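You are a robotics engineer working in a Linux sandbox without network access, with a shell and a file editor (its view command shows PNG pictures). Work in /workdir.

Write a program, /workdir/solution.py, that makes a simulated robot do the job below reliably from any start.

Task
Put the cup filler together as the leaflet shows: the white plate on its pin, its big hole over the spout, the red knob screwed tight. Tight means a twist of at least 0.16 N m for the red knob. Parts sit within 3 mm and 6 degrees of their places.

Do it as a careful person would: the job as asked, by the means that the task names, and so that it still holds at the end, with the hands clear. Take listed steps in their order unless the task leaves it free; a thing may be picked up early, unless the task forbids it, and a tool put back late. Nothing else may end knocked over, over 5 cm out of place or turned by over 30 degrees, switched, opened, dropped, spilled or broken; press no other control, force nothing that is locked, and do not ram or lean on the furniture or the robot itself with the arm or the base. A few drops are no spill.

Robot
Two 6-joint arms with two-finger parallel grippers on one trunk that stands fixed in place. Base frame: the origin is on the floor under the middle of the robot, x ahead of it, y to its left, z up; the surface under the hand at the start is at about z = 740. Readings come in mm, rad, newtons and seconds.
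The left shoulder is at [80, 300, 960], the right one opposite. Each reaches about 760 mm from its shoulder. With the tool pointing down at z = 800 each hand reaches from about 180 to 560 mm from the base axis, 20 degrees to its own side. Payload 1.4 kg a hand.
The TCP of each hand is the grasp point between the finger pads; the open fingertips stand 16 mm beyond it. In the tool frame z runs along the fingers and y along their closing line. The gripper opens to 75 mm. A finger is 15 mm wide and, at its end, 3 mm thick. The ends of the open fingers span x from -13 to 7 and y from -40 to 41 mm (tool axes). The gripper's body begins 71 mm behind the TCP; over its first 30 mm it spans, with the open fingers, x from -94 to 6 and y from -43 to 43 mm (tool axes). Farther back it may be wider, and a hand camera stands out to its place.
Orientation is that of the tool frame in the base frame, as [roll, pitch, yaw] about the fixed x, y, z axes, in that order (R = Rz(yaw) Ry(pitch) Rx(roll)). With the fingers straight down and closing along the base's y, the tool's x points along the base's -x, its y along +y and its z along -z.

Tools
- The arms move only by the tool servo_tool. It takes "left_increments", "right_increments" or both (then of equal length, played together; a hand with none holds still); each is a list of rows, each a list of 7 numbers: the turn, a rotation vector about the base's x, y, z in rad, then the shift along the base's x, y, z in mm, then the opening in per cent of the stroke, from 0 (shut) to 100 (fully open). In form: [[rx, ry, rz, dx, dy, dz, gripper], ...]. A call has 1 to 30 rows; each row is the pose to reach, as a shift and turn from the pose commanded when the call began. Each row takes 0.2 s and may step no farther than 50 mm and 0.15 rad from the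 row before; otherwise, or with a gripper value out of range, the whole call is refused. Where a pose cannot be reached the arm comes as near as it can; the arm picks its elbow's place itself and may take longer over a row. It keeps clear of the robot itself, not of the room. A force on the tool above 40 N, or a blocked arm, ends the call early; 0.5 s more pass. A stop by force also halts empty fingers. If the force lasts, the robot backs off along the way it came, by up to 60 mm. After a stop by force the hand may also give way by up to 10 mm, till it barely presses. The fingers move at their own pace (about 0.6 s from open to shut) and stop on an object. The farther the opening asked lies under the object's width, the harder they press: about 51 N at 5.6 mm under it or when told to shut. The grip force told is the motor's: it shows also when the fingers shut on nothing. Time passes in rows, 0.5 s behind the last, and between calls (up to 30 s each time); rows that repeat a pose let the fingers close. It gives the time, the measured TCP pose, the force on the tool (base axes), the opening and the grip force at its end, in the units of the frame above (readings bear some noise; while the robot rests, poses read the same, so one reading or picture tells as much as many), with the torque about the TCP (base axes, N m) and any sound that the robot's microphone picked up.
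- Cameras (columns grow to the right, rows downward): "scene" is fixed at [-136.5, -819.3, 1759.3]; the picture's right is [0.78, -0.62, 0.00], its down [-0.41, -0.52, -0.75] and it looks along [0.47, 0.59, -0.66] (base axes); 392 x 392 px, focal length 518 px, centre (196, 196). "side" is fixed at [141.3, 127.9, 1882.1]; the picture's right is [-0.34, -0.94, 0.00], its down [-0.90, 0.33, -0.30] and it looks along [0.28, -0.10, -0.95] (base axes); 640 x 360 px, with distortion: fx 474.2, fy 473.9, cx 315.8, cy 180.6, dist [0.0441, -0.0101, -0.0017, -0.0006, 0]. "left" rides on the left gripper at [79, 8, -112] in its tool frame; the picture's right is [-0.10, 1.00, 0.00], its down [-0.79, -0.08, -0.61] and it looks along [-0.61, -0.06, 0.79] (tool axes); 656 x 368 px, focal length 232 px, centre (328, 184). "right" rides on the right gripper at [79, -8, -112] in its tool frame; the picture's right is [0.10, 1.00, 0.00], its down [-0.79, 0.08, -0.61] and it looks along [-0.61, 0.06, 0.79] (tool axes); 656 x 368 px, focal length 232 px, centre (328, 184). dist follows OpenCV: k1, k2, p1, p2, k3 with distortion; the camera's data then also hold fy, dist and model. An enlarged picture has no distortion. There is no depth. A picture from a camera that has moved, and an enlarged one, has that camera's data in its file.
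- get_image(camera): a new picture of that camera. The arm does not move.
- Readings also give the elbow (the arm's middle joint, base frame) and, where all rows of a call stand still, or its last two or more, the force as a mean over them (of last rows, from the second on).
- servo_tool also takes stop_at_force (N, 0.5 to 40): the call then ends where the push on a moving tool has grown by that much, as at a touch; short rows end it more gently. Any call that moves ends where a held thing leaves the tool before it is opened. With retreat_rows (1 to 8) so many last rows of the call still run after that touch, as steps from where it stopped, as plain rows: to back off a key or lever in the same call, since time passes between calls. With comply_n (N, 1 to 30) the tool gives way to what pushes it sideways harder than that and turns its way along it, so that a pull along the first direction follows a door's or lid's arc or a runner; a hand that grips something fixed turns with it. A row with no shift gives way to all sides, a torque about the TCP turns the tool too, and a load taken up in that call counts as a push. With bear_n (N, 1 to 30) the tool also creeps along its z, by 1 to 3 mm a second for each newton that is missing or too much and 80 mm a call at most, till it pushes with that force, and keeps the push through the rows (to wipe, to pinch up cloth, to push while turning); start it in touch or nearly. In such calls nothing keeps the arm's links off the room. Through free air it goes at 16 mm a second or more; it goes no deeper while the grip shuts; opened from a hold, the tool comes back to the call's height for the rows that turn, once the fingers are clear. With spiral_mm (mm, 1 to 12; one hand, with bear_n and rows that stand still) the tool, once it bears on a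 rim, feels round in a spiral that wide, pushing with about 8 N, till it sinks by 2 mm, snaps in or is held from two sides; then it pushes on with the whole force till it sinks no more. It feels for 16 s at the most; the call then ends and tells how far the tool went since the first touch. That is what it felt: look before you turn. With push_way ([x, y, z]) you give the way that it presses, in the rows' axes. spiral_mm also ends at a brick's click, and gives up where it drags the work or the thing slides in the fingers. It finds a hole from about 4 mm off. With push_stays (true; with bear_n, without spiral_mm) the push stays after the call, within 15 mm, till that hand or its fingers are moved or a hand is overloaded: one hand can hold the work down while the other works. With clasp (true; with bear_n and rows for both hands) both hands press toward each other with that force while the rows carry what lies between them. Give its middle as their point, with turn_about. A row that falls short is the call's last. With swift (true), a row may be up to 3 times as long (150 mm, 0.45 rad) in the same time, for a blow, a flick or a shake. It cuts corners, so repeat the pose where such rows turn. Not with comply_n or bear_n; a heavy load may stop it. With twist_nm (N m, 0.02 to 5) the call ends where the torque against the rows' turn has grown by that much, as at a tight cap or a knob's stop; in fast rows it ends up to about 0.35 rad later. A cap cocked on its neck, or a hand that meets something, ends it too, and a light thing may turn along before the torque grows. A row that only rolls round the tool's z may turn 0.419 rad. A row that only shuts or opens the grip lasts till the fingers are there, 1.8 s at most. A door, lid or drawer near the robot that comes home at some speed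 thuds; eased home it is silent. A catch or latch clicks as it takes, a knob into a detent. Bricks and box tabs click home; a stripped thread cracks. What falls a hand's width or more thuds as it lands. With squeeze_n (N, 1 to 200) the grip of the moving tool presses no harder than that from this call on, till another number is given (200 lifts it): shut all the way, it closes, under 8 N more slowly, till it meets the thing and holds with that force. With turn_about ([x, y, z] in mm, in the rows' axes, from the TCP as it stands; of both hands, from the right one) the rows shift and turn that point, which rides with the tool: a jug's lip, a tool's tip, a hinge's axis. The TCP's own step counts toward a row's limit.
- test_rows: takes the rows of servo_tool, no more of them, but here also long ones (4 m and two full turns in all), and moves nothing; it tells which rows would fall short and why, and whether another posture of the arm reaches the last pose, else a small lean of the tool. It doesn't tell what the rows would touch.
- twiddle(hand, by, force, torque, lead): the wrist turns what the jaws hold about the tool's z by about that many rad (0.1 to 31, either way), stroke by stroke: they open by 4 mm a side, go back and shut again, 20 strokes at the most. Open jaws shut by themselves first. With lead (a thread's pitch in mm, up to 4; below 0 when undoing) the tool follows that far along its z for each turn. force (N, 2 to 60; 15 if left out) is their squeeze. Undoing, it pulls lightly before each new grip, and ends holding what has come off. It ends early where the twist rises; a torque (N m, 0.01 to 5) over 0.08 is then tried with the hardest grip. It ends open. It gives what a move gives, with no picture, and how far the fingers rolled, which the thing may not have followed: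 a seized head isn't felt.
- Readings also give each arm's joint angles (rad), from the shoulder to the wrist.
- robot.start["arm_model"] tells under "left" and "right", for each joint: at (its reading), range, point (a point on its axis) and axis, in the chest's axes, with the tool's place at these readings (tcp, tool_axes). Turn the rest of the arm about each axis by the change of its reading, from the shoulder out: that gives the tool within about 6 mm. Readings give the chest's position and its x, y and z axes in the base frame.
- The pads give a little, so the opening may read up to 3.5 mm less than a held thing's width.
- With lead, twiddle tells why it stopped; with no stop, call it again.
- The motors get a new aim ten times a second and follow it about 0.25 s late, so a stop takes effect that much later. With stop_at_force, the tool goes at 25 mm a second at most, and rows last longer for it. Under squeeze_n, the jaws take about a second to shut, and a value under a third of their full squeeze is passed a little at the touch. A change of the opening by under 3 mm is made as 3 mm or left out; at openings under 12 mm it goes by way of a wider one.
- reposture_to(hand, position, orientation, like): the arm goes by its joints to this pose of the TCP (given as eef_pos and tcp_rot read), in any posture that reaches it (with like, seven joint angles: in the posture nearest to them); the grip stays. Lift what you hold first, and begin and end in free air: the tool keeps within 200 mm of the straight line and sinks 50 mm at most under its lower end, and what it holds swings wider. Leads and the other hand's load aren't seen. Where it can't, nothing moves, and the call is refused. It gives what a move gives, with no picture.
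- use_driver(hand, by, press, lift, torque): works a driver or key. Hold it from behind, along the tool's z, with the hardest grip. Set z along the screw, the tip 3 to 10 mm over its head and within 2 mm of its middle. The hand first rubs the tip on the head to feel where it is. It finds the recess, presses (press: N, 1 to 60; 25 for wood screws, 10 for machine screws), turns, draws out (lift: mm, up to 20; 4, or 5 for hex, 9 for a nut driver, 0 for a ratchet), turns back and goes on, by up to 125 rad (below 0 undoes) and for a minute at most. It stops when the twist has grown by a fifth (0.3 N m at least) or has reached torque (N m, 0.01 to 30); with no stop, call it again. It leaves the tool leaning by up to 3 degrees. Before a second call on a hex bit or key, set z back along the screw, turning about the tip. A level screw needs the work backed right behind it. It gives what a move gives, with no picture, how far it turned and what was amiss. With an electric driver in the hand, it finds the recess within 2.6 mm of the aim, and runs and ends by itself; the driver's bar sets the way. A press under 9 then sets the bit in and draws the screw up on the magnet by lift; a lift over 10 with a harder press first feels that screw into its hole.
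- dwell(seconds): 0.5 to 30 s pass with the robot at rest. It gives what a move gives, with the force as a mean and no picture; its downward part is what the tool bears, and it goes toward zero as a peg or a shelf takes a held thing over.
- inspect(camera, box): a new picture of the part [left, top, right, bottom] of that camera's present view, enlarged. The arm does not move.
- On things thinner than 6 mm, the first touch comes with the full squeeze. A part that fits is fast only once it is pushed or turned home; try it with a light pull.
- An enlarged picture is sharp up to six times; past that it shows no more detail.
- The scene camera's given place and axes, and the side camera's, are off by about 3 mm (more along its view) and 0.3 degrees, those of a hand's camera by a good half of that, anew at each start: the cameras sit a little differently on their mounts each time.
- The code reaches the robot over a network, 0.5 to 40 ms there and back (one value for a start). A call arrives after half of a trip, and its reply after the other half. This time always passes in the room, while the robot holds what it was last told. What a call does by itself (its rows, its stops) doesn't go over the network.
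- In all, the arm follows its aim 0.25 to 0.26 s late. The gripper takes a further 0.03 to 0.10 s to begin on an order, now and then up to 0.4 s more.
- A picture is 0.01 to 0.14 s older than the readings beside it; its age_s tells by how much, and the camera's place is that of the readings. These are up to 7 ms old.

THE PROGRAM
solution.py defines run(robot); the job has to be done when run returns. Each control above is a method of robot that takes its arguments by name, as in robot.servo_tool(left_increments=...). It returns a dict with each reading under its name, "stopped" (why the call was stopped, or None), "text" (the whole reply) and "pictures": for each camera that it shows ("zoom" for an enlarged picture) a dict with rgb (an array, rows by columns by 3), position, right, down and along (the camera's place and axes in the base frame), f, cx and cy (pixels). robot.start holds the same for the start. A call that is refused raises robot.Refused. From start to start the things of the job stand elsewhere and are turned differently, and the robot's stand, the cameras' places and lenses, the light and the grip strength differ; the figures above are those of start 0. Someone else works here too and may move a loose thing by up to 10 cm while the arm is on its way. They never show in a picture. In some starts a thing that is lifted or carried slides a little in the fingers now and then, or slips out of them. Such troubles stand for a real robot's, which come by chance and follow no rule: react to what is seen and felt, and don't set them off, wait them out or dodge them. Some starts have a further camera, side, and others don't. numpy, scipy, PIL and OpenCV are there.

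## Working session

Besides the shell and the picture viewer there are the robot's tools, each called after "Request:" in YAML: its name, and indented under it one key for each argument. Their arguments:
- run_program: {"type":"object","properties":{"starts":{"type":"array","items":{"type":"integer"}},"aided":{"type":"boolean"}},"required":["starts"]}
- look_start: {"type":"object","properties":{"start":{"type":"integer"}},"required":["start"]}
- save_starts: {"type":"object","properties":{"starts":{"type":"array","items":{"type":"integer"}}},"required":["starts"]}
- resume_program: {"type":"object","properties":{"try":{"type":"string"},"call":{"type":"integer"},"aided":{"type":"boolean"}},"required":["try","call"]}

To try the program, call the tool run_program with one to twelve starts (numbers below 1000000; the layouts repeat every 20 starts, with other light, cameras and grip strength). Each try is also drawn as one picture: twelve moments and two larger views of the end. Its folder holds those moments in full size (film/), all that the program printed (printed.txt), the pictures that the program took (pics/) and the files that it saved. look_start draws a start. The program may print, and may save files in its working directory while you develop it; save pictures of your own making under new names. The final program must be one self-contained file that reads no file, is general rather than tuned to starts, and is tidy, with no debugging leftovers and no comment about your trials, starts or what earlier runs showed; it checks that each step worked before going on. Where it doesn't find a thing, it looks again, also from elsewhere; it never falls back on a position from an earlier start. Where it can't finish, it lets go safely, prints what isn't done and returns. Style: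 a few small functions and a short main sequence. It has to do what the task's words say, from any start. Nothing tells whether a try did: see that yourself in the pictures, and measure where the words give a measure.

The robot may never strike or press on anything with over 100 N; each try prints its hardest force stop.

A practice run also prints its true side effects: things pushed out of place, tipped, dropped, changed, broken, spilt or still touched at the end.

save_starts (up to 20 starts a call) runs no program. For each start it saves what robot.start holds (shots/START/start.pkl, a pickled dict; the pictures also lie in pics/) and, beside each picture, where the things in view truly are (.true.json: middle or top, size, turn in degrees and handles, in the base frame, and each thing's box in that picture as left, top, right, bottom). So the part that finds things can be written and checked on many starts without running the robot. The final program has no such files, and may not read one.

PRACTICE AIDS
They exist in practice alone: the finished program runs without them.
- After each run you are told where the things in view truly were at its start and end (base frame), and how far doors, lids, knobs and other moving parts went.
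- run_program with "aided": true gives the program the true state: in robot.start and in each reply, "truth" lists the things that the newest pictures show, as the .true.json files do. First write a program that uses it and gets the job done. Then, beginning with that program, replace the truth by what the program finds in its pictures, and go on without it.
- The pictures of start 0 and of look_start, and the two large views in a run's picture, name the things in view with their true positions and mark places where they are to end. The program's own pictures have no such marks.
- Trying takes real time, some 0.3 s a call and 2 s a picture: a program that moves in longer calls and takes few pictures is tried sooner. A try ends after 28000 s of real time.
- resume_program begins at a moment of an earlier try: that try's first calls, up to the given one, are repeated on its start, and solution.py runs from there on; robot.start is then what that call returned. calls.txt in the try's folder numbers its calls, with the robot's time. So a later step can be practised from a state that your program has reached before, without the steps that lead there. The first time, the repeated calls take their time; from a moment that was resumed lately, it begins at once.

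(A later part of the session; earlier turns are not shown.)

```bash
cd /workdir && cat src/g_cell.py
```

```text
# ---------------------------------------------------------------- the work cell

# Camera places and aims for the left hand; the right hand's are mirrored.
LOOKOUTS = [((170, 250, 1080), (500, 80, 780)), ((300, 130, 1020), (560, 170, 760)), ((330, 420, 1050), (560, 220, 760)),
            ((210, 330, 1080), (380, 270, 740))]
FURTHER_LOOKOUTS = [((190, 150, 1080), (340, 20, 740)), ((380, 300, 1090), (640, 330, 740)),
                    ((200, 380, 1080), (370, 440, 740)), ((340, 120, 1090), (600, 60, 740))]
SEATED = doubt(0.3, 2, 0.6, 0.6)
IN_HAND = doubt(2, 2, 2, 2)


def evidence(part):
    return (part.match - 0.4) * part.seen


def clearances(T, gap, things, load=None):
    """How far the hand at T, with its load, stays from the table and from each thing."""
    P = gripper_skin(gap)
    slack = 0.06 * norm(P - PINCH, axis=1)
    if load:
        P = np.r_[P, apply(load.held, load.shape.P[::2])]
        slack = np.r_[slack, np.zeros(len(P) - len(slack))]
    P = apply(T, P)
    return np.array([(P[:, 2] - TABLE - 1.5 * slack).min() + 5] + [thing.clearance(P, slack) for thing in things])


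class Cell:
    """The two arms and what they know of the things on the table."""

    def __init__(self, robot):
        left, right = self.arms = Arm(robot, 'left'), Arm(robot, 'right')
        left.mate, right.mate = right, left
        self.machine, self.mounted, self.loose = None, [], []

    def built(self):
        return [self.machine, *self.mounted] if self.machine else []

    def things(self, but=None):
        return [thing for thing in self.built() + self.loose if thing is not but]

    # Moving about

    def headroom(self, arm, T):
        """The lowest level, from T up, at which the hand and its load are clear of everything."""
        margin = 18 if arm.load else 24
        clear = (h for h in range(0, 240, 10) if clearances(lifted(T, h), arm.gap, self.things(), arm.load).min() > margin)
        return T[2, 3] + next(clear, 240)

    def travel(self, arm, goal):
        """Take the hand to the goal above whatever is in the way; a load is carried no higher than need be."""
        start, way = arm.T, twist_between(arm.T, goal)
        path = [nudged(start, way * t) for t in np.linspace(0, 1, int(norm((way * LEVER)[:5]) / 22) + 2)]
        if arm.load:
            path[1:-1] = [lifted(T, min(start[2, 3], goal[2, 3]) - T[2, 3]) for T in path[1:-1]]
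        levels = [self.headroom(arm, T) for T in path]
        path = [lifted(T, min(max(levels[:i + 2]), max(levels[max(i - 1, 0):])) - T[2, 3]) for i, T in enumerate(path)]
        stopped = arm.move(*path, goal, pace=25 if arm.load else 40)
        arm.check_hold()
        if stopped:
            raise Trouble(f'the {arm.hand} arm was stopped on its way')

    def park(self, *arms):
        """Take the hands out of the way, the outer one first."""
        for arm in sorted(arms, key=lambda arm: -arm.side * arm.T[1, 3]):
            self.go_look(arm, LOOKOUTS[-1])

    def post(self, arm, target):
        """Bring a hand's camera to where it sees the target from its side."""
        self.travel(arm, arm.aimed(target + (-120, 265 * arm.side, 150), target))

    def go_look(self, arm, lookout):
        self.travel(arm, arm.aimed(*(np.multiply(p, (1, arm.side, 1)) for p in lookout)))

    # Looking

    def locate(self, arm):
        """A shot whose camera is placed by the machine, or None; it also teaches the arm its errors."""
        shot = arm.shot()
        if not arm.sightings:
            seen = spot_machine(shot)
            if seen is None:
                return None
            self.machine = self.machine or Body(MACHINE, at(*seen.T[:2, 3], TABLE, yaw_of(seen.T)))
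            shot.T = self.machine.T @ inv(seen.T) @ shot.T
        elif locate_camera(shot, self.built(), self.loose) < 0.4:
            return None
        refine([shot], self.built(), self.loose, (2.5, 1.6), held=self.built())
        arm.sighted(shot.T @ inv(arm.mount), learn=shot.seen > 250)
        return shot

    def wanted(self, kind):
        return kind.count - sum(part.kind is kind for part in self.mounted)

    def sort_out(self, candidates):
        """Keep the best supported of the candidates that can stand side by side."""
        self.loose = []
        for part in sorted(candidates, key=evidence, reverse=True):
            inside = (thing.shape.distance(apply(inv(thing.T) @ part.T, part.shape.P)).min() < -3.5
                      or norm(thing.T[:3, 3] - part.T[:3, 3]) < 28 for thing in self.things())
            if sum(p.kind is part.kind for p in self.loose) < self.wanted(part.kind) and not any(inside):
                self.loose.append(part)

    def spot(self, shot, odd_rests):
        """The loose parts that the shot shows clearly and nearly whole: upright, or in one of the odd rests."""
        view, places = shot.views[0], floor(self.machine)
        rests = [(kind, np.eye(4)) for kind in KINDS if self.wanted(kind)] + odd_rests
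        found = [part for kind, rest in rests for part in spot_parts(shot, kind, rest, places, self.built())]
        return [part for part in found if part.match > 0.5 and part.seen > 50
                and view.free[view.index(view.pixels(apply(inv(shot.T) @ part.T, part.shape.P)))].mean() > 0.75]

    def survey(self, odd_rests):
        """Look over the table from several places until all loose parts are found."""
        candidates = []
        for count, lookout in enumerate(LOOKOUTS + FURTHER_LOOKOUTS, 1):
            for arm in self.arms:
                self.go_look(arm, lookout)
                shot = self.locate(arm)
                candidates += self.spot(shot, odd_rests) if shot else []
                self.park(arm)
            self.sort_out(candidates)
            if count >= len(LOOKOUTS) and len(self.loose) == sum(map(self.wanted, KINDS)):
                break
        if not all(arm.sightings for arm in self.arms):
            raise Trouble('the machine was not found')

    def relook(self, arm, part):
        """Fit a loose part afresh from the hand that is about to take it. Returns whether it is still there."""
        shot, before, things, play = arm.shot(), part.T, self.things(part), part.play()
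        part.unsure(play + doubt(1, 0, 0, 3))
        locate_body(shot, part, things, 15000)
        level = nudged(before, twist_between(before, part.T) * (0, 0, 1, 1, 1, 0))
        shot.T, part.T = level @ inv(part.T) @ shot.T, level
        shot.anchor = arm.T @ arm.mount
        part.unsure(3 * play)
        refine([shot], [part], things, (4, 2.5, 1.6))
        shot.views.append(arm.closeup(shot.T, part.pivot, 0.6 * part.kind.size + 25))
        refine([shot], [part], things, (4, 2.5, 1.6))
        if part.match < 0.42:
            part.T = before
            return False
        arm.sighted(shot.T @ inv(arm.mount))
        return True

    def watch(self, arm):
        """Fit the held part and the machine to fresh pictures from both hands."""
        arm.check_hold()
        part, helper, built = arm.load, arm.mate, self.built()
        own, across = shots = [arm.shot(), helper.shot()]
        across.views[0].cover_gripper(inv(across.T) @ arm.T, arm.gap, 4)
        for spread in (1, 3):
            part.T = arm.T @ part.held
            part.unsure(IN_HAND * spread)
            if locate_body(own, part, built, 3000 * spread ** 2) > 0.5:
                break
        part.unsure(IN_HAND)
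        locate_camera(across, built, [part, *self.loose], 3000)
        place_hand(own, across, part, built, self.loose)
        for hand, shot in ((arm, own), (helper, across)):
            shot.views.append(hand.closeup(shot.T, apply(part.T, (0, 0, 5)), 0.5 * part.kind.size + 35))
        across.views[1].cover_gripper(inv(across.T) @ own.T @ inv(arm.mount), arm.gap)
        fits = []
        while len(fits) < 2 and (not fits or part.match < 0.68):
            if fits:
                locate_body(across, part, built, 2000)
            part.carrier = own
            refine(shots, built + [part], self.loose, (7, 4, 2.5, 1.6, 1.2))
            part.carrier = None
            fits.append((part.match, part.T, own.T))
        part.match, part.T, own.T = max(fits, key=lambda fit: fit[0])
        if part.match < 0.33:
            raise Trouble(f'the {part.kind.name} is not seen in the fingers')
        for hand, shot in ((arm, own), (helper, across)):
            hand.sighted(shot.T @ inv(hand.mount), learn=shot.match > 0.55 and shot.seen > 400)
        part.held = inv(arm.T) @ part.T

    def confirm(self, part):
        """Whether the cameras of both hands, as they stand, show the part in place."""
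        shots, seated, built = [arm.shot() for arm in self.arms], part.T, self.built()
        for arm, shot in zip(self.arms, shots):
            shot.views[0].cover_gripper(inv(shot.T) @ arm.mate.T, arm.mate.gap, 4)
            locate_camera(shot, built + [part], self.loose, 3000)
            shot.views.append(arm.closeup(shot.T, part.pivot, 0.5 * part.kind.size + 35))
        part.unsure(doubt(1, 12, 1, 1.5))
        locate_body(shots[0], part, built, 2000)
        refine(shots, built + [part], self.loose, (4, 2.5, 1.6), held=built)
        miss, part.T = twist_between(seated, part.T), seated
        return part.match > 0.4 and norm(miss[3:]) < 3 and norm(miss[:2]) < 5 * DEG
```

```bash
cd /workdir && cat src/h_job.py
```

```text
# ---------------------------------------------------------------- planning a grasp

ROUND = np.arange(0, 360, 7.5) * DEG
SEAT_LEANS, ANY_LEAN = np.arange(25, 76, 5) * DEG, np.arange(-180, 180, 5) * DEG
BENCH = np.mgrid[300:561:20, 140:441:20, TABLE:TABLE + 1].reshape(3, -1).T

# grip: the tool's pose in the part's frame. start, goal: the part's poses. mounting: whether the goal is its seat.
Plan = namedtuple('Plan', 'cost arm part grip width start goal mounting', defaults=[None] * 7)


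def retreat(T, grip):
    """The direction from which the hand comes to a part at T."""
    return UP if stands(T) else -(T @ grip)[:3, 2]


class Planner:
    """Works out how one arm can move one part."""

    def __init__(self, cell, arm, part):
        self.arm, self.part, self.kind, self.things = arm, part, part.kind, cell.things(part)

    def straddles(self, T, grip, width):
        """Whether the half open fingers get round the part without a touch and, on the knob, lie between its lobes."""
        if self.kind is KNOB_KIND and abs(wrap(heading_of(grip), 45 * DEG)) < 15 * DEG:
            return False
        P, way = apply(grip, gripper_skin(width + 10)), retreat(T, grip) @ T[:3, :3]
        return all(self.kind.shape.distance(P + step * way).min() > 1.2 for step in (0, 10, 20))

    def strain(self, T, shifts, gap):
        """A cost of working at T, and at shifts from there, that grows as joints and obstacles near their limits."""
        if T[2, 2] > -0.2 or T[1, 1] < -0.3 or abs(T[2, 1]) > 0.35:
            return np.inf
        poses = [T] + [at(*shift) @ T for shift in shifts]
        room = min(self.arm.room(poses[0]), self.arm.room(poses[-1]))
        if room < 0.02:
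            return np.inf
        free = np.min([clearances(T, gap, self.things) for T in poses], axis=0)
        cost = (np.maximum(10 - free, 0) ** 2).sum() + (25 * max(0.35 - room, 0)) ** 2 + 50 * abs(T[2, 1])
        cost += 60 * sum(norm(twist_between(T, failed) * LEVER) < 90 for failed in self.arm.mishaps)
        return cost if free.min() > 0 else np.inf

    def on_table(self, T, grip, width):
        """The strain of taking the part from the table at T, or of putting it there."""
        way = retreat(T, grip)
        cost = self.strain(T @ grip, [25 * way, 60 * way + 10 * UP], width + 19) + max(-self.arm.side * T[1, 3], 0)
        return cost if np.isfinite(cost) and self.straddles(T, grip, width) else np.inf

    def on_seat(self, goals, grip, width):
        """The strain of mounting the part, for each of its turns on the seat. The knob is turned on from there."""
        rise = max(TABLE + MACHINE.height + 20 - goals[0][2, 3], self.kind.gates[0] + 20)
        costs = [self.strain(lifted(T @ grip, 4), [25 * UP, rise * UP], width + 8) for T in goals]
        return np.max([np.roll(costs, k) for k in range(13 if self.kind is KNOB_KIND else 1)], axis=0)

    def plans(self, start, goal, mounting):
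        """The ways to bring the part from start to goal, turned about its axis as far as is allowed there."""
        period = self.kind.period * (mounting and self.kind is not KNOB_KIND)
        goals = [goal @ at(yaw=angle) for angle in ROUND] if mounting else [goal]
        for lean, (width, spot) in product(SEAT_LEANS if mounting else ANY_LEAN, self.kind.holds):
            pinch = tool(spot, 0, lean) @ at(*-PINCH)
            placing = self.on_seat(goals, pinch, width) if mounting else self.on_table(goal, pinch, width)
            headings = np.array([heading_of(T @ pinch) for T in goals])
            for angle in ROUND if np.isfinite(placing).any() else ():
                grip = at(yaw=angle) @ pinch
                costs = placing + np.abs(headings - heading_of(start @ grip)) * (30 if period else 1)
                if period:
                    costs[np.abs(wrap(ROUND - angle, period)) > 0.01] = np.inf
                cost = costs.min() + self.on_table(start, grip, width) + (lean / DEG - 25) * 1.5 * mounting
                if np.isfinite(cost):
                    yield Plan(cost, self.arm, self.part, grip, width, start, goals[costs.argmin()] @ at(yaw=-angle), mounting)

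    def stations(self):
        """Poses, upright and lying, in which the part can be let go on near and far free places of the table."""
        places = BENCH * (1, self.arm.side, 1)
        free = np.min([thing.shape.distance(apply(inv(thing.T), places + 5 * UP)) for thing in self.things], axis=0)
        free = np.minimum(free, self.kind.size + 70)
        spots = [places[np.argmax(free - 0.4 * norm(BENCH[:, :2] - wish, axis=1))] for wish in ((330, 280), (470, 320))]
        tilts = [0] + [side * tilt for rest in self.kind.fallen[:1] for tilt in (tilt_of(rest), 105 * DEG) for side in (1, -1)]
        return [at(*spot) @ self.kind.shape.resting(tilt) for tilt in tilts for spot in spots]

    def detour(self, seat):
        """The first of the fewest moves from station to station after which the part can be brought to the seat."""
        stations, reached = dict(enumerate(self.stations())), [(Plan(0), self.part.T)]
        while reached:
            moves = [(first, easiest(self.plans(T, goal, False)), k) for first, T in reached for k, goal in stations.items()]
            reached = []
            for first, move, k in sorted(moves, key=lambda m: m[0].cost + m[1].cost):
                if move.arm and stations.pop(k, None) is not None:
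                    rest = self.kind.rested(move.goal)
                    cost = first.cost + move.cost + 400 * abs(tilt_of(rest) - tilt_of(move.goal))
                    reached.append(((first if first.arm else move)._replace(cost=cost), rest))
            best = easiest(first._replace(cost=first.cost + easiest(self.plans(T, seat, True)).cost) for first, T in reached)
            if best.arm:
                return best
        return Plan(np.inf)


def easiest(plans):
    """The easiest of the plans in which the arm keeps away from the robot's body."""
    for plan in sorted((plan for plan in plans if np.isfinite(plan.cost)), key=lambda plan: plan.cost):
        a, b = plan.start @ plan.grip, plan.goal @ plan.grip
        if not plan.arm.nears_body(lifted(a, 100), a, lifted(a, 100), lifted(b, 50), b):
            return plan
    return Plan(np.inf)


def next_move(cell, kind, seat):
    """The easiest move of a part of this kind to the seat or, failing that, to where it can be taken better."""
    planners = [Planner(cell, arm, part) for part in cell.loose for arm in cell.arms
                if part.kind is kind and arm.side * part.T[1, 3] > -130]
    move = easiest(plan for planner in planners for plan in planner.plans(planner.part.T, seat, True))
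    move = move if move.arm else easiest(planner.detour(seat) for planner in planners)
    if not move.arm:
        raise Trouble(f'no {kind.name} is found within reach')
    return move


# ---------------------------------------------------------------- taking and placing

SWEEP, PITCH, TWIST = 90 * DEG, 1.25, 0.28


class Seat:
    """Where a part belongs on its parent."""

    def __init__(self, parent, place):
        self.parent, self.place = parent, place

    def over(self, height=0):
        return lifted(self.parent.T @ self.place, height)

    def height_of(self, part):
        return part.T[2, 3] - self.over()[2, 3]

    def turn_to(self, yaw):
        self.place = at(*self.place[:3, 3], yaw - yaw_of(self.parent.T))


def next_seat(cell, kind):
    mounted = {part.kind: part for part in cell.mounted}
    if kind is CUP_KIND:
        seats = [Seat(mounted[WHEEL_KIND], at(ARM * x, ARM * y, 6 - 21)) for x, y in QUARTERS]
        empty = [seat for seat in seats if all(norm((seat.over() - part.T)[:3, 3]) > 20 for part in cell.mounted)]
        return max(empty, key=lambda seat: seat.over()[:2, 3] @ (1, 0.7))
    if kind is HOPPER_KIND:
        return Seat(mounted[BRIDGE_KIND], at(z=24 - 12))
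    return Seat(cell.machine, {SPOUT_KIND: at(-ARM, 0, 45.7), PLATE_KIND: at(z=105), WHEEL_KIND: at(z=127),
                               KNOB_KIND: at(z=148.9), BRIDGE_KIND: at(ARM, 0, 138.9)}[kind])


def take(cell, chosen):
    """Pinch the part as planned and lift it."""
    arm, part, grip = chosen.arm, chosen.part, chosen.grip
    way, planned = retreat(part.T, grip), part.T
    over = ((apply(part.T, part.shape.P) - apply(part.T @ grip, PINCH)) @ way).max() + 7
    arm.opening = min(chosen.width + 19, STROKE)
    cell.travel(arm, at(*way * (over + 35)) @ part.T @ grip)
    for height in (over + 8, 0, 0, 0):
        if not cell.relook(arm, part) or norm((part.T - planned)[:3, 3]) > 25:
            raise Trouble(f'the {part.kind.name} is no longer where it was')
        goal = at(*way * height) @ part.T @ grip
        if height == 0 and (np.abs(twist_between(arm.T @ at(*PINCH), goal @ at(*PINCH))) < doubt(1.5, 3, 1.8, 1.2)).all():
            break
        arm.move(goal, pace=10)
        if norm((goal - arm.T)[:3, 3]) > 12:
            raise Trouble(f'the {arm.hand} hand does not get to the {part.kind.name}')
    arm.grip(0)
    cell.loose.remove(part)
    arm.load, part.held, part.width, part.source = part, inv(arm.T) @ part.T, chosen.width, (part.T, arm.q, arm.T)
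    arm.check_hold()
    arm.move(lifted(arm.T, 15), lifted(at(*way * (10 if stands(part.T) else 45)) @ arm.T, 15), pace=10)
    arm.check_hold()


def carry(cell, arm, seat):
    """Bring the held part over its seat, and the other hand's camera to where it sees that from the side."""
    gate = arm.load.kind.gates[0]
    cell.travel(arm, seat.over(gate + 15) @ inv(arm.load.held))
    cell.post(arm.mate, seat.over(gate)[:3, 3])
    cell.watch(arm)


def steer(cell, arm, seat, height):
    """Move the held part, by sight, until it is square over its seat."""
    part = arm.load
    for _ in range(5):
        miss = twist_between(part.T, seat.over(height))
        if norm(miss[3:5]) < 0.7 and abs(miss[5]) < 2.5 and norm(miss[:2]) < DEG and abs(miss[2]) * part.kind.size < 1.2:
            return
        arm.move(nudged(part.T, miss * (1 if norm(miss[3:]) > 3 else 0.6)) @ inv(part.held), pace=8)
        cell.watch(arm)


def lower(cell, arm, seat, height):
    """Lower the held part to a height over its seat. Returns the height that it truly gets to."""
    arm.move(seat.over(height) @ inv(arm.load.held), pace=3)
    cell.watch(arm)
    return seat.height_of(arm.load)


def thread(cell, arm, seat):
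    """Lower the held part into each of its guides, backing off where it sticks."""
    kind = arm.load.kind
    for gate in kind.gates:
        for _ in range(5):
            steer(cell, arm, seat, gate + 4)
            if lower(cell, arm, seat, max(gate - 6, 0)) < gate - 2.8:
                break
        else:
            raise Trouble(f'the {kind.name} does not go into its guide')


def settle(cell, arm, seat):
    """Lower the held part the rest of the way, into the middle of its play."""
    part = arm.load
    seat.parent = Posed(seat.parent.T if seat.parent.anchor is None else seat.parent.anchor)
    for _ in range(5):
        miss = twist_between(part.T, seat.over())
        if miss[5] > -1.5 and norm(miss[3:5]) < 1.2 and abs(miss[2]) < DEG:
            break
        lower(cell, arm, seat, 0)
    if seat.height_of(part) > 4:
        raise Trouble(f'the {part.kind.name} sticks above its seat')


def wring(arm, seat, angle, **options):
    """One clockwise stroke round the stud. Returns why it stopped, if so."""
    stud = seat.over()[:3, 3]
    return arm.move(*(nudged(arm.T, np.r_[-a * UP, 0, 0, 0], stud) for a in np.linspace(0, angle, 17)[1:]), **options)


def screw(cell, arm, seat, grip):
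    """Turn the knob down its stud until it is down and two strokes in a row meet the full twist.
    A short last stroke, in which a light grip slides round, takes up the recoil of those stops."""
    knob, height, stops = arm.load, seat.height_of(arm.load), 0
    knob.source = None
    for stroke in range(45):
        stopped = wring(arm, seat, SWEEP, twist_nm=TWIST)
        height = max(height - PITCH * SWEEP / (2 * np.pi), 0)
        if stopped or stroke % 6 == 0:
            knob.held = inv(arm.T) @ at(*seat.over(height)[:3, 3], yaw_of(arm.T @ knob.held))
            cell.watch(arm)
            height = seat.height_of(knob)
        stops = stops + 1 if stopped and arm.holds() and height < 1.5 else 0
        if stops == 2:
            arm.grip(0, squeeze=14)
            wring(arm, seat, 28 * DEG)
            return
        arm.grip(knob.width + 12)
        arm.move(seat.over(height) @ grip)
        arm.grip(0, squeeze=25)
    raise Trouble('the knob does not get tight')


def let_go(arm):
    way = retreat(arm.T @ arm.load.held, inv(arm.load.held))
    arm.grip(max(arm.gap, arm.load.width) + 10)
    arm.load = None
    arm.move(at(*45 * way) @ arm.T, pace=12)


def set_down(cell, arm, place):
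    cell.travel(arm, lifted(place, 20) @ inv(arm.load.held))
    arm.move(lifted(place, -2) @ inv(arm.load.held), pace=4)
    arm.check_hold()


def put_back(cell, arm):
    """Empty the hand; what it still holds goes back to where it was taken from."""
    if arm.holds() and arm.load.source:
        place, *sighting = arm.load.source
        arm.rely_on(*sighting)
        with suppress(Trouble):
            set_down(cell, arm, place)
    let_go(arm)


def fetch(cell, kind, seat):
    """Take a part of this kind in a grip that suits its seat; one that lies awkwardly is first put down elsewhere."""
    for _ in range(5):
        cell.park(*cell.arms)
        move = next_move(cell, kind, seat.over())
        take(cell, move)
        if move.mounting:
            return move
        set_down(cell, move.arm, move.goal)
        let_go(move.arm)
        move.part.T = kind.rested(move.goal)
        cell.loose.append(move.part)
    raise Trouble(f'the {kind.name} cannot be turned upright')


def mount(cell, kind):
    """Take one part of this kind to its seat and see that it is there."""
    seat = next_seat(cell, kind)
    move = fetch(cell, kind, seat)
    arm, part = move.arm, move.part
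    seat.turn_to(yaw_of(move.goal))
    carry(cell, arm, seat)
    thread(cell, arm, seat)
    if kind is KNOB_KIND:
        screw(cell, arm, seat, move.grip)
        seat.turn_to(yaw_of(part.T))
    else:
        settle(cell, arm, seat)
    let_go(arm)
    part.T = part.anchor = seat.over()
    if not cell.confirm(part):
        cell.post(arm, part.pivot)
        if not cell.confirm(part):
            raise Trouble(f'the {kind.name} has not stayed on its seat')
    part.unsure(SEATED)
    cell.mounted.append(part)


def empty_hands(cell):
    for arm in cell.arms:
        if arm.load:
            put_back(cell, arm)


def persist(cell, kind, attempts=8):
    """Mount a part; after a mishap, empty the hands, look over the table again and start afresh."""
    for attempt in range(attempts):
        try:
            if attempt or not cell.machine:
                cell.survey([(kind, rest) for rest in kind.fallen * (attempt > 0) + kind.propped * (attempt > 1)])
            return mount(cell, kind)
        except Trouble as trouble:
            reason = trouble
        for arm in cell.arms:
            arm.mishaps.append(arm.T)
        empty_hands(cell)
    raise reason


def run(robot):
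    cell = Cell(robot)
    todo = [kind for kind in KINDS for _ in range(kind.count)]
    try:
        while todo:
            persist(cell, todo[0])
            del todo[0]
    except (Trouble, robot.Refused) as trouble:
        print(f'Stopped: {trouble}. Not mounted: {", ".join(kind.name for kind in todo)}.')
    with suppress(Trouble, robot.Refused):
        empty_hands(cell)
        cell.park(*cell.arms)
```

```bash
cd /workdir && cat dev/hooks.py dev/drop.py dev/p.py dev/go.py dev/rs.py dev/lg.py dev/st.py dev/ok.py build.py; ls runs | tail -12
```

```text
import pickle,time,traceback
from PIL import Image
np.set_printoptions(precision=1,suppress=True,linewidth=200)
_log=open('log.txt','w'); _n=[0]; _calls=[0]; _shots=[]
def log(*a): print(*a,file=_log,flush=True)
def tw(e): return f'w{np.round(e[:3]/DEG,1)} d{np.round(e[3:],1)}'
def overlay(shot,view,bodies,others=(),text=''):
    im=view.rgb.copy()
    c,_=cv2.findContours((~view.free).astype(np.uint8),cv2.RETR_LIST,cv2.CHAIN_APPROX_SIMPLE)
    cv2.polylines(im,c,True,(255,255,0),1)
    for b in bodies:
        t=Track(b,shot,view,[*bodies,*others])
        if not len(t.P): continue
        t.search(2); g,w,_,_=t.misfit(1.6)
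        for p,k in zip(t.origin,w): cv2.circle(im,tuple((p*8).astype(int)),7,(0,255,0) if k>.3 else(255,0,255),-1,cv2.LINE_AA,3)
    im=im[::-1,::-1].copy(); cv2.putText(im,text,(5,14),0,.45,(255,0,0),1,cv2.LINE_AA)
    return im
def dump(tag,shots,bodies,others=(),arms=()):
    _n[0]+=1; name=f'v{_n[0]:03d}'
    rows=[np.hstack(([overlay(s,v,bodies,others,name+' '+tag) for v in s.views if v.rgb.shape==(368,656,3)]+[np.zeros((368,656,3),np.uint8)]*2)[:2]) for s in shots]
    Image.fromarray(np.vstack(rows)).save(name+'.jpg',quality=88)
    pickle.dump(dict(tag=tag,shots=[(s.T,[(v.file,v.f,v.centre,np.packbits(v.free)) for v in s.views]) for s in shots],bodies=[(getattr(getattr(b,'kind',None),'name','machine'),b.T) for b in bodies],others=[(getattr(getattr(b,'kind',None),'name','machine'),b.T) for b in others]),open(name+'.pkl','wb'))
    return name
def after(owner,name):
    def deco(f):
        old=getattr(owner,name) if owner else globals()[name]
        new=lambda *a,**k:f(old,*a,**k)
        setattr(owner,name,new) if owner else globals().__setitem__(name,new)
    return deco
@after(Arm,'view')
def _(old,s,pic):
    v=old(s,pic); v.file=(s.hand,_calls[0]); return v
@after(Arm,'play')
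def _(old,s,tws,**k):
    r0=s.read; r=old(s,tws,**k); e=twist_between(nudged(r0,tws[-1]),s.read)
    log(f'    #{_calls[0]} {s.hand[0]} n{len(tws)} by {tw(tws[-1])} at {s.T[:3,3].round()} lag {e[3:]} F{s.force} M{s.torque} gap {s.gap} el {s.q[2]:.2f}',k if k!={'squeeze_n':200} and k else '',r or '',[l for l in s.reply['text'].split('\n') if not l.startswith(('left_','right_','chest','time','left joints','right joints','stops so far','stopped in'))] or '')
    return r
_last={}
@after(None,'refine')
def _(old,shots,bodies,others=(),*a,**k):
    _last.update(shots=shots,bodies=bodies,others=others); return old(shots,bodies,others,*a,**k)
@after(Cell,'relook')
def _(old,c,arm,part):
    T0,P0=arm.T,part.T; r=old(c,arm,part)
    log(f'  relook {dump("relook",**_last)} {r} {part.match:.2f}/{part.seen} part {tw(twist_between(P0,part.T))} arm {tw(twist_between(T0,arm.T))}'); return r
@after(Cell,'watch')
def _(old,c,arm):
    part=arm.load; T0,H0,O0=arm.T,part.held,arm.mate.T; t=time.process_time(); r=old(c,arm); t=time.process_time()-t
    S=next_seat(c,part.kind).over(); e=twist_between(S,part.T); e[:3]=*np.cross(UP,part.T[:3,2])[:2],wrap(yaw_of(part.T)-yaw_of(S),part.kind.period or .001)
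    log(f'  watch {dump("watch",**_last)} m{part.match:.2f}/{part.seen} cams',[f'{s.match:.2f}' for s in _last['shots']],f'OFF {tw(e)} | arm {tw(twist_between(T0,arm.T))} slip {tw(twist_between(T0@H0,T0@part.held))} obs {norm(twist_between(O0,arm.mate.T)[3:]):.1f} {t:.1f}s'); return r
@after(Cell,'survey')
def _(old,c,*a,**k):
    t=time.process_time()
    try: return old(c,*a,**k)
    finally: log('survey',f'{time.process_time()-t:.0f}s',c.machine and c.machine.T[:2,3],[(p.kind.name,*p.T[:2,3].round().tolist(),round(float(p.match),2),*([f'TILT{tilt_of(p.T)/DEG:.0f}'] if not stands(p.T) else [])) for p in c.loose])
@after(None,'next_move')
def _(old,c,kind,seat):
    t=time.process_time(); n=_calls[0]; r=old(c,kind,seat)
    d=lambda T:f'h{heading_of(T)/DEG:.0f} l{np.arctan2(-T[2,0],-T[2,2])/DEG:.0f}'
    log('plan',kind.name,'seat' if r.mounting else 'BENCH',r.part.T[:3,3],f'tilt {tilt_of(r.part.T)/DEG:.0f} cost {r.cost:.0f}',r.arm.hand,'w',r.width,'take',d(r.part.T@r.grip),'place',d(r.goal@r.grip),r.goal[:3,3],f'tilt {tilt_of(r.goal)/DEG:.0f} {time.process_time()-t:.1f}s {_calls[0]-n} tests')
    return r
@after(Cell,'confirm')
def _(old,c,part):
    r=old(c,part); log(f'  confirm {dump("confirm",**_last)} {r} m{part.match:.2f}/{part.seen} cams',[f'{s.match:.2f}' for s in _last['shots']]); return r
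@after(None,'mount')
def _(old,c,kind):
    snap(c,_calls[0])
    try: return old(c,kind)
    except Trouble as e: log('TROUBLE',kind.name,_calls[0],e); print(_calls[0],e); raise
@after(None,'run')
def _(old,robot):
    try: old(Counted(robot))
    except Exception: log(traceback.format_exc()); print(traceback.format_exc()[-300:])
class Counted:
    def __init__(s,r): s.r=r; s.start=r.start; s.Refused=r.Refused
    def __getattr__(s,n):
        def f(**k): _calls[0]+=1; return getattr(s.r,n)(**k)
        return f

def snap(cell,tag):
    A=[{k:v for k,v in a.__dict__.items() if k in('errors','spread','sightings','leftover','opening')} for a in cell.arms]
    P=lambda L:[(p.kind.name,p.T,p.anchor,p.doubt,p.held) for p in L]
    pickle.dump(dict(arms=A,mounts=[a.mount for a in cell.arms],model=cell.arms[0].robot.start['arm_model'],machine=cell.machine and cell.machine.T,mounted=P(cell.mounted),loose=P(cell.loose),call=_calls[0]),open(f'snap_{tag}.pkl','wb'))
    log('SNAP',tag,_calls[0])
def restore(robot,blob):
    import base64; d=pickle.loads(base64.b64decode(blob)); r=Counted(robot); r.start=dict(robot.start,arm_model=d['model'])
    r.start['pictures']={h:robot.get_image(camera=h)['pictures'][h] for h in('left','right')}; _calls[0]=2
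    cell=Cell(r)
    for a,s,m in zip(cell.arms,d['arms'],d['mounts']): a.__dict__.update(s); a.mount=m; a.take(r.start)
    cell.machine=Body(MACHINE,d['machine'])
    for L,ps in((cell.mounted,d['mounted']),(cell.loose,d['loose'])):
        for n,T,an,do,he in ps:
            p=Part(next(k for k in KINDS if k.name==n),T); p.anchor,p.doubt,p.held=an,do,he; L.append(p)
    return cell
_D=dict(rng=None,done=set(),shots=[],truth={},site=None)
FIRST=[0,0,1,2,3,4,6,7,7,8,9,9]
@after(None,'carry')
def _(old,c,arm,*a):
    if _D['rng'] is None:
        _D['rng']=np.random.default_rng(int(arm.robot.start['pictures']['left']['rgb'].sum())+globals().get('SALT',0)); _D['first']=globals().get('I0',_D['rng'].choice(FIRST))
    i=len(c.mounted)
    if i>=_D['first'] and i not in _D['done'] and len(_D['done'])<globals().get('MOST',99): _D['done'].add(i); arm.drop_at=_D['rng'].uniform(*globals().get('WHEN',(.1,.85)))
    return old(c,arm,*a)
@after(Arm,'play')
def _(old,s,tws,**k):
    if getattr(s,'drop_at',None) and s.load:
        n=int((len(tws)-2)*s.drop_at); s.opening=min(s.gap+28,75)
        rows=[[*map(float,t),0 if i<n else 100*s.opening/STROKE] for i,t in enumerate(tws)][:n+3]
        s.take(s.robot.servo_tool(**{s.hand+'_increments':rows})); s.drop_at=None
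        _D['site']=s.T@s.load.held
        log('DROP',s.load.kind.name,_calls[0],_D['site'][:3,3]); return 'dropped'
    return old(s,tws,**k)
@after(Cell,'locate')
def _(old,c,arm):
    shot=old(c,arm)
    if shot: v=shot.views[0]; _D['shots'].append((shot.T,v.rgb,np.packbits(v.free),v.f,v.centre,shot.doubt,shot.match))
    return shot
@after(Cell,'survey')
def _(old,c,*a,**k):
    _D['shots']=[]
    try: return old(c,*a,**k)
    finally:
        if _D['site'] is not None:
            tag=f's{_calls[0]}'; snap(c,tag); truth=c.arms[0].robot.r.get_image(camera='scene').get('truth'); _calls[0]+=1
            pickle.dump(dict(shots=_D['shots'],site=_D['site'],truth=truth),open(f'survey_{tag}.pkl','wb'))
WHEN=(.3,.7);MOST=3;SALT=5
def run(robot):
    try:
        cell=restore(robot,BLOB)
        todo=[k for k in KINDS for _ in range(cell.wanted(k))]
        for k in todo[:globals().get('STEPS',99)]: persist(cell,k)
        cell.park(*cell.arms)
    except Exception: log(traceback.format_exc()); print(traceback.format_exc()[-300:])
# rs.py RUN SNAP script: build a resume program with that snapshot
import sys,base64,subprocess,pickle
run,tag,script=sys.argv[1:4]; b=open(f'/workdir/runs/{run}/snap_{tag}.pkl','rb').read()
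open('/tmp/blob.py','w').write('BLOB='+repr(base64.b64encode(b).decode())+'\n')
subprocess.run(['python3','build.py','dev/hooks.py','/tmp/blob.py',script],cwd='/workdir')
compile(open('/workdir/solution.py').read(),'s','exec'); print('call',pickle.loads(b)['call'])
import sys,re
# lg.py run kind[#k] [all]: the log of one mount
run,kind=sys.argv[1:3]; L=open(f'/workdir/runs/{run}/log.txt').read().split('\n')
secs=[];prev=False
for l in L:
    p=l.startswith('plan')
    if p and not prev: secs.append([])
    prev=p
    if secs: secs[-1].append(l)
for want in kind.split(','):
  name,_,k=want.partition('#')
  for i,s in enumerate([s for s in secs if s[0].split()[1]==name]):
    if k and i!=int(k): continue
    on='all' in sys.argv
    for l in s:
        if 'watch' in l: on=True
        if not on and l.startswith('    #'): continue
        l=re.sub(r' +',' ',l).replace('[ ','[').replace(' ]',']').replace("'",'').replace(',','')
        l=re.sub(r' at \[[^]]*\]','',l); l=re.sub(r'\.(?=[] ])','',l); l=l.replace('-0 ','0 ').replace('-0]','0]')
        if 'short' in sys.argv:
            l=re.sub(r' \| arm w\[[^]]*\] d\[[^]]*\]','',l); l=re.sub(r' obs.*','',l); l=re.sub(r' by w\[[^]]*\]','',l); l=re.sub(r' M\[.*?\]','',l)
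        print(l[:230])
# st.py run-prefix: one line for each try: for each mount its watches, largest slide, worst match
import sys,re,glob,numpy as np
num=lambda s:np.array([float(x) for x in s.split()])
for d in sorted(glob.glob(f'/workdir/runs/{sys.argv[1]}*'),key=lambda d:int(d.split('start')[-1])):
    out=[];cur=None
    def flush():
        if cur: out.append(f"{cur['k'][:2]}{cur['arm']}{cur['n']}"+(f"~{cur['w']:.0f}°{cur['d']:.0f}" if cur['w']>4 or cur['d']>6 else '')+(f" m{cur['m']:.2f}" if cur['m']<.5 else '')+(f" c{cur['c']:.2f}" if cur['c']<.55 else '')+cur['t'])
    for l in open(d+'/log.txt'):
        if l.startswith('SNAP s'): continue
        if l.startswith('plan') and 'BENCH' in l: cur['t']+=' [bench]'
        if 'TILT' in l and cur: cur['t']+=' '+' '.join(re.findall(r'TILT\d+',l))
        if l.startswith('SNAP'): flush(); cur=dict(k='?',arm='',n=0,w=0,d=0,m=1,c=1,t='')
        if l.startswith('plan'): cur['k']=l.split()[1]
        if l.startswith('  watch'):
            cur['n']+=1; m=re.search(r'slip w\[(.*?)\] d\[(.*?)\]',l); cur['m']=min(cur['m'],float(re.search(r' m([\d.]+)/',l)[1]))
            if cur['k']!='knob' or cur['n']<3: cur['w']=max(cur['w'],np.linalg.norm(num(m[1])[:2])); cur['d']=max(cur['d'],np.linalg.norm(num(m[2])))
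        if l.startswith('  confirm'): cur['c']=float(re.search(r' m([\d.]+)/',l)[1])
        if l.startswith('TROUBLE'): cur['t']+=' !'+' '.join(l.split()[2:3]+l.split()[-3:])+'!'
        if 'stopped in' in l and 'torque grew' not in l: cur['t']+=' [stop '+l.split()[0]+']'
        if 'other arm' in l and cur: cur['t']+=' [mate]'
    flush(); print(d.split('/')[-1][4:],'|'.join(out))
# ok.py: worst end offsets from pasted truth are read by eye; this lists the knob's last strokes
import sys,glob,re
for d in sorted(glob.glob(f'/workdir/runs/{sys.argv[1]}*'),key=lambda d:int(d.split('start')[-1])):
    L=open(d+'/log.txt').read().split('\n'); k=[i for i,l in enumerate(L) if "'squeeze_n': 14" in l]
    n=sum('twist_nm' in l for l in L); s=sum('twist_nm' in l and 'torque grew' in l for l in L)
    print(d.split('start')[-1],f'strokes {n} stops {s}',[re.search(r'M\[.*, (.*?)\] gap ([\d.]+)',L[i+1]).groups() for i in k],end='; ')
import glob,sys
parts=[open(f).read().strip('\n') for f in sorted(glob.glob('/workdir/src/[a-z]_*.py'))]+[open(f).read() for f in sys.argv[1:]]
open('/workdir/solution.py','w').write('\n\n\n'.join(parts).rstrip('\n')+'\n')
025_start126
025_start128
025_start129
026_start128
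027_start117
027_start118
027_start119
027_start121
027_start123
027_start124
027_start125
027_start127
```

```bash
cd /workdir && python3 dev/lg.py 027_start125 cup short | head -70; ls runs/027_start125 | head -30
```

```text
plan cup seat [459.9 -369.2 740] tilt 0 cost 77 right w 45.4 take h6 l50 place h4 l50 [571.2 16.5 852] tilt 0 13.8s 1 tests
 relook v038 True 0.83/278 part w[0 0 0] d[-0.5 0.9 0] arm w[0.5 0.2 0] d[0.1 0 -1.4]
 relook v039 True 0.78/278 part w[0 0 0] d[0.1 1.7 0] arm w[0 0 0] d[0.1 0 0]
 relook v040 True 0.73/260 part w[0 0 0] d[-0.1 0.2 0] arm w[0 -0.1 0] d[0.1 0 -0.1]
DROP cup 254 [524.8 -146 804.6]
TROUBLE cup 254 the cup is not in the fingers
survey 9s [523.2 19.2] [(bridge 496.0 421.0 0.85) (hopper 622.0 -391.0 0.82) (cup 301.0 -148.0 0.85) (cup 440.0 -156.0 0.84) (knob 468.0 208.0 0.84) (cup 357.0 -281.0 0.82) (cup 614.0 -124.0 0.74 TILT169)]
SNAP s280 280
SNAP 281 281
plan cup seat [440.1 -156 740] tilt 0 cost 77 right w 45.4 take h22 l50 place h4 l50 [571.2 16.5 852] tilt 0 15.0s 2 tests
 relook v041 True 0.82/278 part w[0 0 0] d[-0.8 0.2 0] arm w[0.1 0.1 0] d[0 0 -0.6]
 relook v042 True 0.76/282 part w[0 0 0] d[0 -0.2 0] arm w[0 0.1 0] d[0.1 0 0.2]
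 relook v043 True 0.69/258 part w[0 0 0] d[-0.2 0 0] arm w[0 0 0] d[0 0 -0.1]
 watch v044 m0.65/328 cams [0.75 0.62] OFF w[-0.1 0.1 0] d[0.1 0.1 37.2] slip w[0 -0.1 0] d[0.7 1.3 0.1]
 #303 r n4 d[-0.1 0 -12.2] lag [-0.2 -0.2 -0.6] F[1.3 0.6 1.6] gap 44.5 el 1.03 
 watch v045 m0.71/303 cams [0.79 0.65] OFF w[-0.3 0.4 0] d[-0.4 -0.5 24.8] slip w[0 0 0] d[-0.1 0 0]
 #308 r n6 d[0.2 0.3 -9.8] lag [0.4 -0.6 -2.8] F[4.1 2.3 -0.3] gap 44.5 el 1.08 
 watch v046 m0.75/198 cams [0.79 0.68] OFF w[-0.2 0.1 0] d[-0.4 0.1 11.3] slip w[0 0.1 0] d[-0.1 0 0]
 #313 r n6 d[0.1 0.1 -11.2] lag [-0.2 0.6 2.3] F[0.8 1.1 1.0] gap 44.5 el 1.11 
 watch v047 m0.54/137 cams [0.75 0.68] OFF w[-1.2 3.8 0] d[-1.3 -2.6 1.5] slip w[-1.3 3.9 0] d[-1.4 -2.9 -1.9]
 #318 r n3 d[-1.9 1.4 -1] lag [0.2 -0.7 -0.2] F[1.2 1.5 2.1] gap 44.5 el 1.25 
 watch v048 m0.56/137 cams [0.76 0.69] OFF w[-0.5 1.6 0] d[-1.4 -2.7 0.2] slip w[-0.4 1.7 0] d[-1.8 -0.2 0.6]
 #323 r n3 d[0 1.4 0.1] lag [-0.5 -1.6 -0.1] F[0.5 0.8 3.1] gap 44.5 el 1.29 
 watch v049 m0.58/141 cams [0.75 0.69] OFF w[-0.8 0 0] d[-1.1 -2.1 0.7] slip w[-0.4 -0.1 0] d[0 0.6 0]
 #328 r n3 d[1 0.3 -0.4] lag [0.3 -1.5 0.4] F[-5.1 -2.8 2.7] gap 44.5 el 1.29 
 watch v050 m0.73/135 cams [0.76 0.70] OFF w[1.3 -5.2 0] d[1.7 0.4 2.2] slip w[1.9 -5.2 -0.1] d[2.8 2.3 1.5]
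 #333 r n4 d[2 -1.2 -2.3] lag [0.2 2.5 0.4] F[-4.7 -3.0 -0.1] gap 44.5 el 1.13 
 watch v051 m0.76/136 cams [0.77 0.68] OFF w[0.7 -0.3 0] d[0.7 0.5 0.3] slip w[0 -0.1 0] d[0.1 0.1 0]
 #338 r n3 d[0 0 0] lag [0.8 1.4 -0.2] F[0.9 0.3 0.0] gap 55.5 el 1.14 
 #339 r n6 d[-0.2 -0.5 45] lag [0.2 0.4 0.2] F[-1.7 -0.6 -1.3] gap 55.5 el 1.01 
 confirm v052 False m0.88/406 cams [0.66 0.79]
 #344 r n17 d[-63.4 -143.6 59.6] lag [0.5 -0.4 0.9] F[-2.1 -0.6 0.2] gap 55.5 el 1.26 
 confirm v053 False m0.86/440 cams [0.67 0.74]
TROUBLE cup 348 the cup has not stayed on its seat
 #349 l n16 d[-223.1 16.4 25.6] lag [-1.3 -0.1 -0.8] F[1.4 0.0 1.5] gap 42.4 el 2.06 
 #351 l n11 d[16.1 104.4 -48.3] lag [0.2 -0.9 1.5] F[-0.6 -0.2 1.4] gap 42.4 el 1.95 
 #352 r n17 d[-214.4 -71.2 29.2] lag [-0.6 0.6 0.1] F[2.0 -0.3 1.9] gap 55.5 el 2.00 
 #354 r n11 d[29.1 -108.9 -51.3] lag [-0.1 -0.1 -0.5] F[-0.7 0.5 1.1] gap 55.5 el 1.84 
 #355 l n15 d[128.2 -139.4 -25.3] lag [0.1 0.9 -0.3] F[0.3 -0.3 1.6] gap 42.4 el 1.69 
 #357 l n15 d[-129.9 141.7 26.8] lag [0.7 0.5 0.2] F[1.6 -0.2 1.2] gap 42.4 el 1.95 
 #358 r n15 d[115.2 156.9 -22] lag [-1 -0.5 -0.2] F[-1.9 -1.9 -1.8] gap 55.5 el 1.57 
 #360 r n15 d[-115.4 -155.4 20.8] lag [1.7 -0.3 0.2] F[2.2 0.7 1.4] gap 55.5 el 1.85 
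 #361 l n12 d[116 50.2 8.5] lag [-1.5 -0.4 0.3] F[-2.0 -0.8 -0.8] gap 42.4 el 1.71 
 #363 l n12 d[-115.2 -47.3 -7.8] lag [1.6 -0.4 -0.4] F[0.5 0.5 0.8] gap 42.4 el 1.94 
 #364 r n12 d[118 -38.2 9.5] lag [-0.3 -0.2 0.3] F[-3.1 1.0 -1.6] gap 55.5 el 1.57 
 #366 r n12 d[-119.1 38.5 -9.4] lag [0 0.7 -0.1] F[1.2 -0.5 0.1] gap 55.5 el 1.86 
 #367 l n5 d[-1.6 0.4 0.4] lag [-0.9 0.5 -0.7] F[0.9 0.1 1.4] gap 42.4 el 1.95 
 #369 l n5 d[2.2 -7.4 -6.3] lag [-0.1 0 0.2] F[0.9 -0.3 1.1] gap 42.4 el 1.98 
 #370 r n5 d[0 -0.7 0.1] lag [-0.1 0.5 -0.1] F[-1.3 0.0 -1.0] gap 55.5 el 1.85 
 #372 r n5 d[-3.8 0 -4] lag [-0.1 -0.6 -0.1] F[1.9 0.1 0.3] gap 55.5 el 1.88 
survey 12s [523.2 19.2] [(bridge 494.0 420.0 0.85) (hopper 620.0 -391.0 0.8) (cup 301.0 -148.0 0.85) (cup 357.0 -280.0 0.82) (knob 467.0 208.0 0.82) (cup 614.0 -124.0 0.73 TILT169) (cup 824.0 -81.0 0.65)]
SNAP s372 372
SNAP 373 373
 #374 r n5 d[0.1 0.6 0.1] lag [-0.1 -0.5 -0.4] F[3.5 0.7 1.4] gap 55.5 el 1.89 
 #375 l n5 d[0.1 0 -0.2] lag [-0.2 0 0.1] F[0.8 0.0 0.9] gap 42.4 el 1.98 
plan cup seat [357.1 -279.8 740] tilt 0 cost 77 right w 45.4 take h35 l50 place h7 l50 [571.2 19.3 851.9] tilt 0 22.4s 4 tests
 relook v054 True 0.82/278 part w[0 0 0] d[-2.2 -0.9 0] arm w[0.1 -0.3 0] d[0 0 -2.6]
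 relook v055 True 0.77/276 part w[0 0 0] d[-0.1 0.1 0] arm w[0 0.1 0] d[0 0 0.1]
 relook v056 True 0.74/260 part w[0 0 0] d[-0.3 0.4 0] arm w[0 0.1 0] d[0.1 0 -0.1]
 watch v057 m0.58/331 cams [0.66 0.56] OFF w[0.4 0.7 0] d[0.7 -1.7 37.1] slip w[0.6 0 0.1] d[0.9 1.5 0.2]
 #397 r n4 d[-1 2.1 -12.2] lag [6.5 1.8 9.9] F[-4.3 -3.9 3.7] gap 44.8 el 1.05 
 watch v058 m0.62/334 cams [0.68 0.56] OFF w[0.7 -2.2 0] d[9.2 1.6 37.2] slip w[0 0.1 0] d[-0.1 0 0]
 #402 r n4 d[-6.9 -1.4 -12.4] lag [6.7 1.6 10.6] F[-0.9 -1.3 8.4] gap 44.8 el 1.04 
 watch v059 m0.61/337 cams [0.68 0.55] OFF w[0.5 -2 0] d[9.5 1.9 37.1] slip w[0 0.1 0] d[0 0 0]
 #407 r n4 d[-7.2 -1.7 -12.3] lag [7.9 1.2 10.4] F[-0.6 -0.4 14.3] gap 44.8 el 1.03 
 watch v060 m0.62/336 cams [0.68 0.56] OFF w[0.6 -1.7 0] d[10 2.1 37.1] slip w[-0.1 0.2 0] d[0 0 0]
 #412 r n4 d[-7.9 -2 -12.3] lag [8.2 3.6 9.7] F[-1.5 -1.5 18.7] gap 44.8 el 1.01 
 watch v061 m0.62/335 cams [0.64 0.54] OFF w[0.1 0.9 0] d[10.3 2.5 36.7] slip w[-0.9 2.6 0] d[-1.5 -0.5 0.1]
 #417 r n4 d[-10 -2.8 -11.6] lag [8.4 2.3 8.5] F[-2.3 -3.5 19.8] gap 44.8 el 1.14 
 watch v062 m0.67/230 cams [0.69 0.57] OFF w[0.6 -0.3 0] d[10.8 2.7 37.2] slip w[-0.8 1.7 0] d[-1.6 -0.6 0.7]
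calls.txt
film
film.png
log.txt
pics
printed.txt
snap_1118.pkl
snap_1248.pkl
snap_146.pkl
snap_188.pkl
snap_239.pkl
snap_24.pkl
snap_281.pkl
snap_373.pkl
snap_514.pkl
snap_718.pkl
snap_85.pkl
snap_920.pkl
snap_s1117.pkl
snap_s1247.pkl
snap_s187.pkl
snap_s280.pkl
snap_s372.pkl
snap_s513.pkl
snap_s717.pkl
snap_s919.pkl
solution.py
survey_s1117.pkl
survey_s1247.pkl
survey_s187.pklTraceback (most recent call last):
  File "/workdir/dev/lg.py", line 22, in <module>
    print(l[:230])
    ~~~~~^^^^^^^^^
BrokenPipeError: [Errno 32] Broken pipe
```

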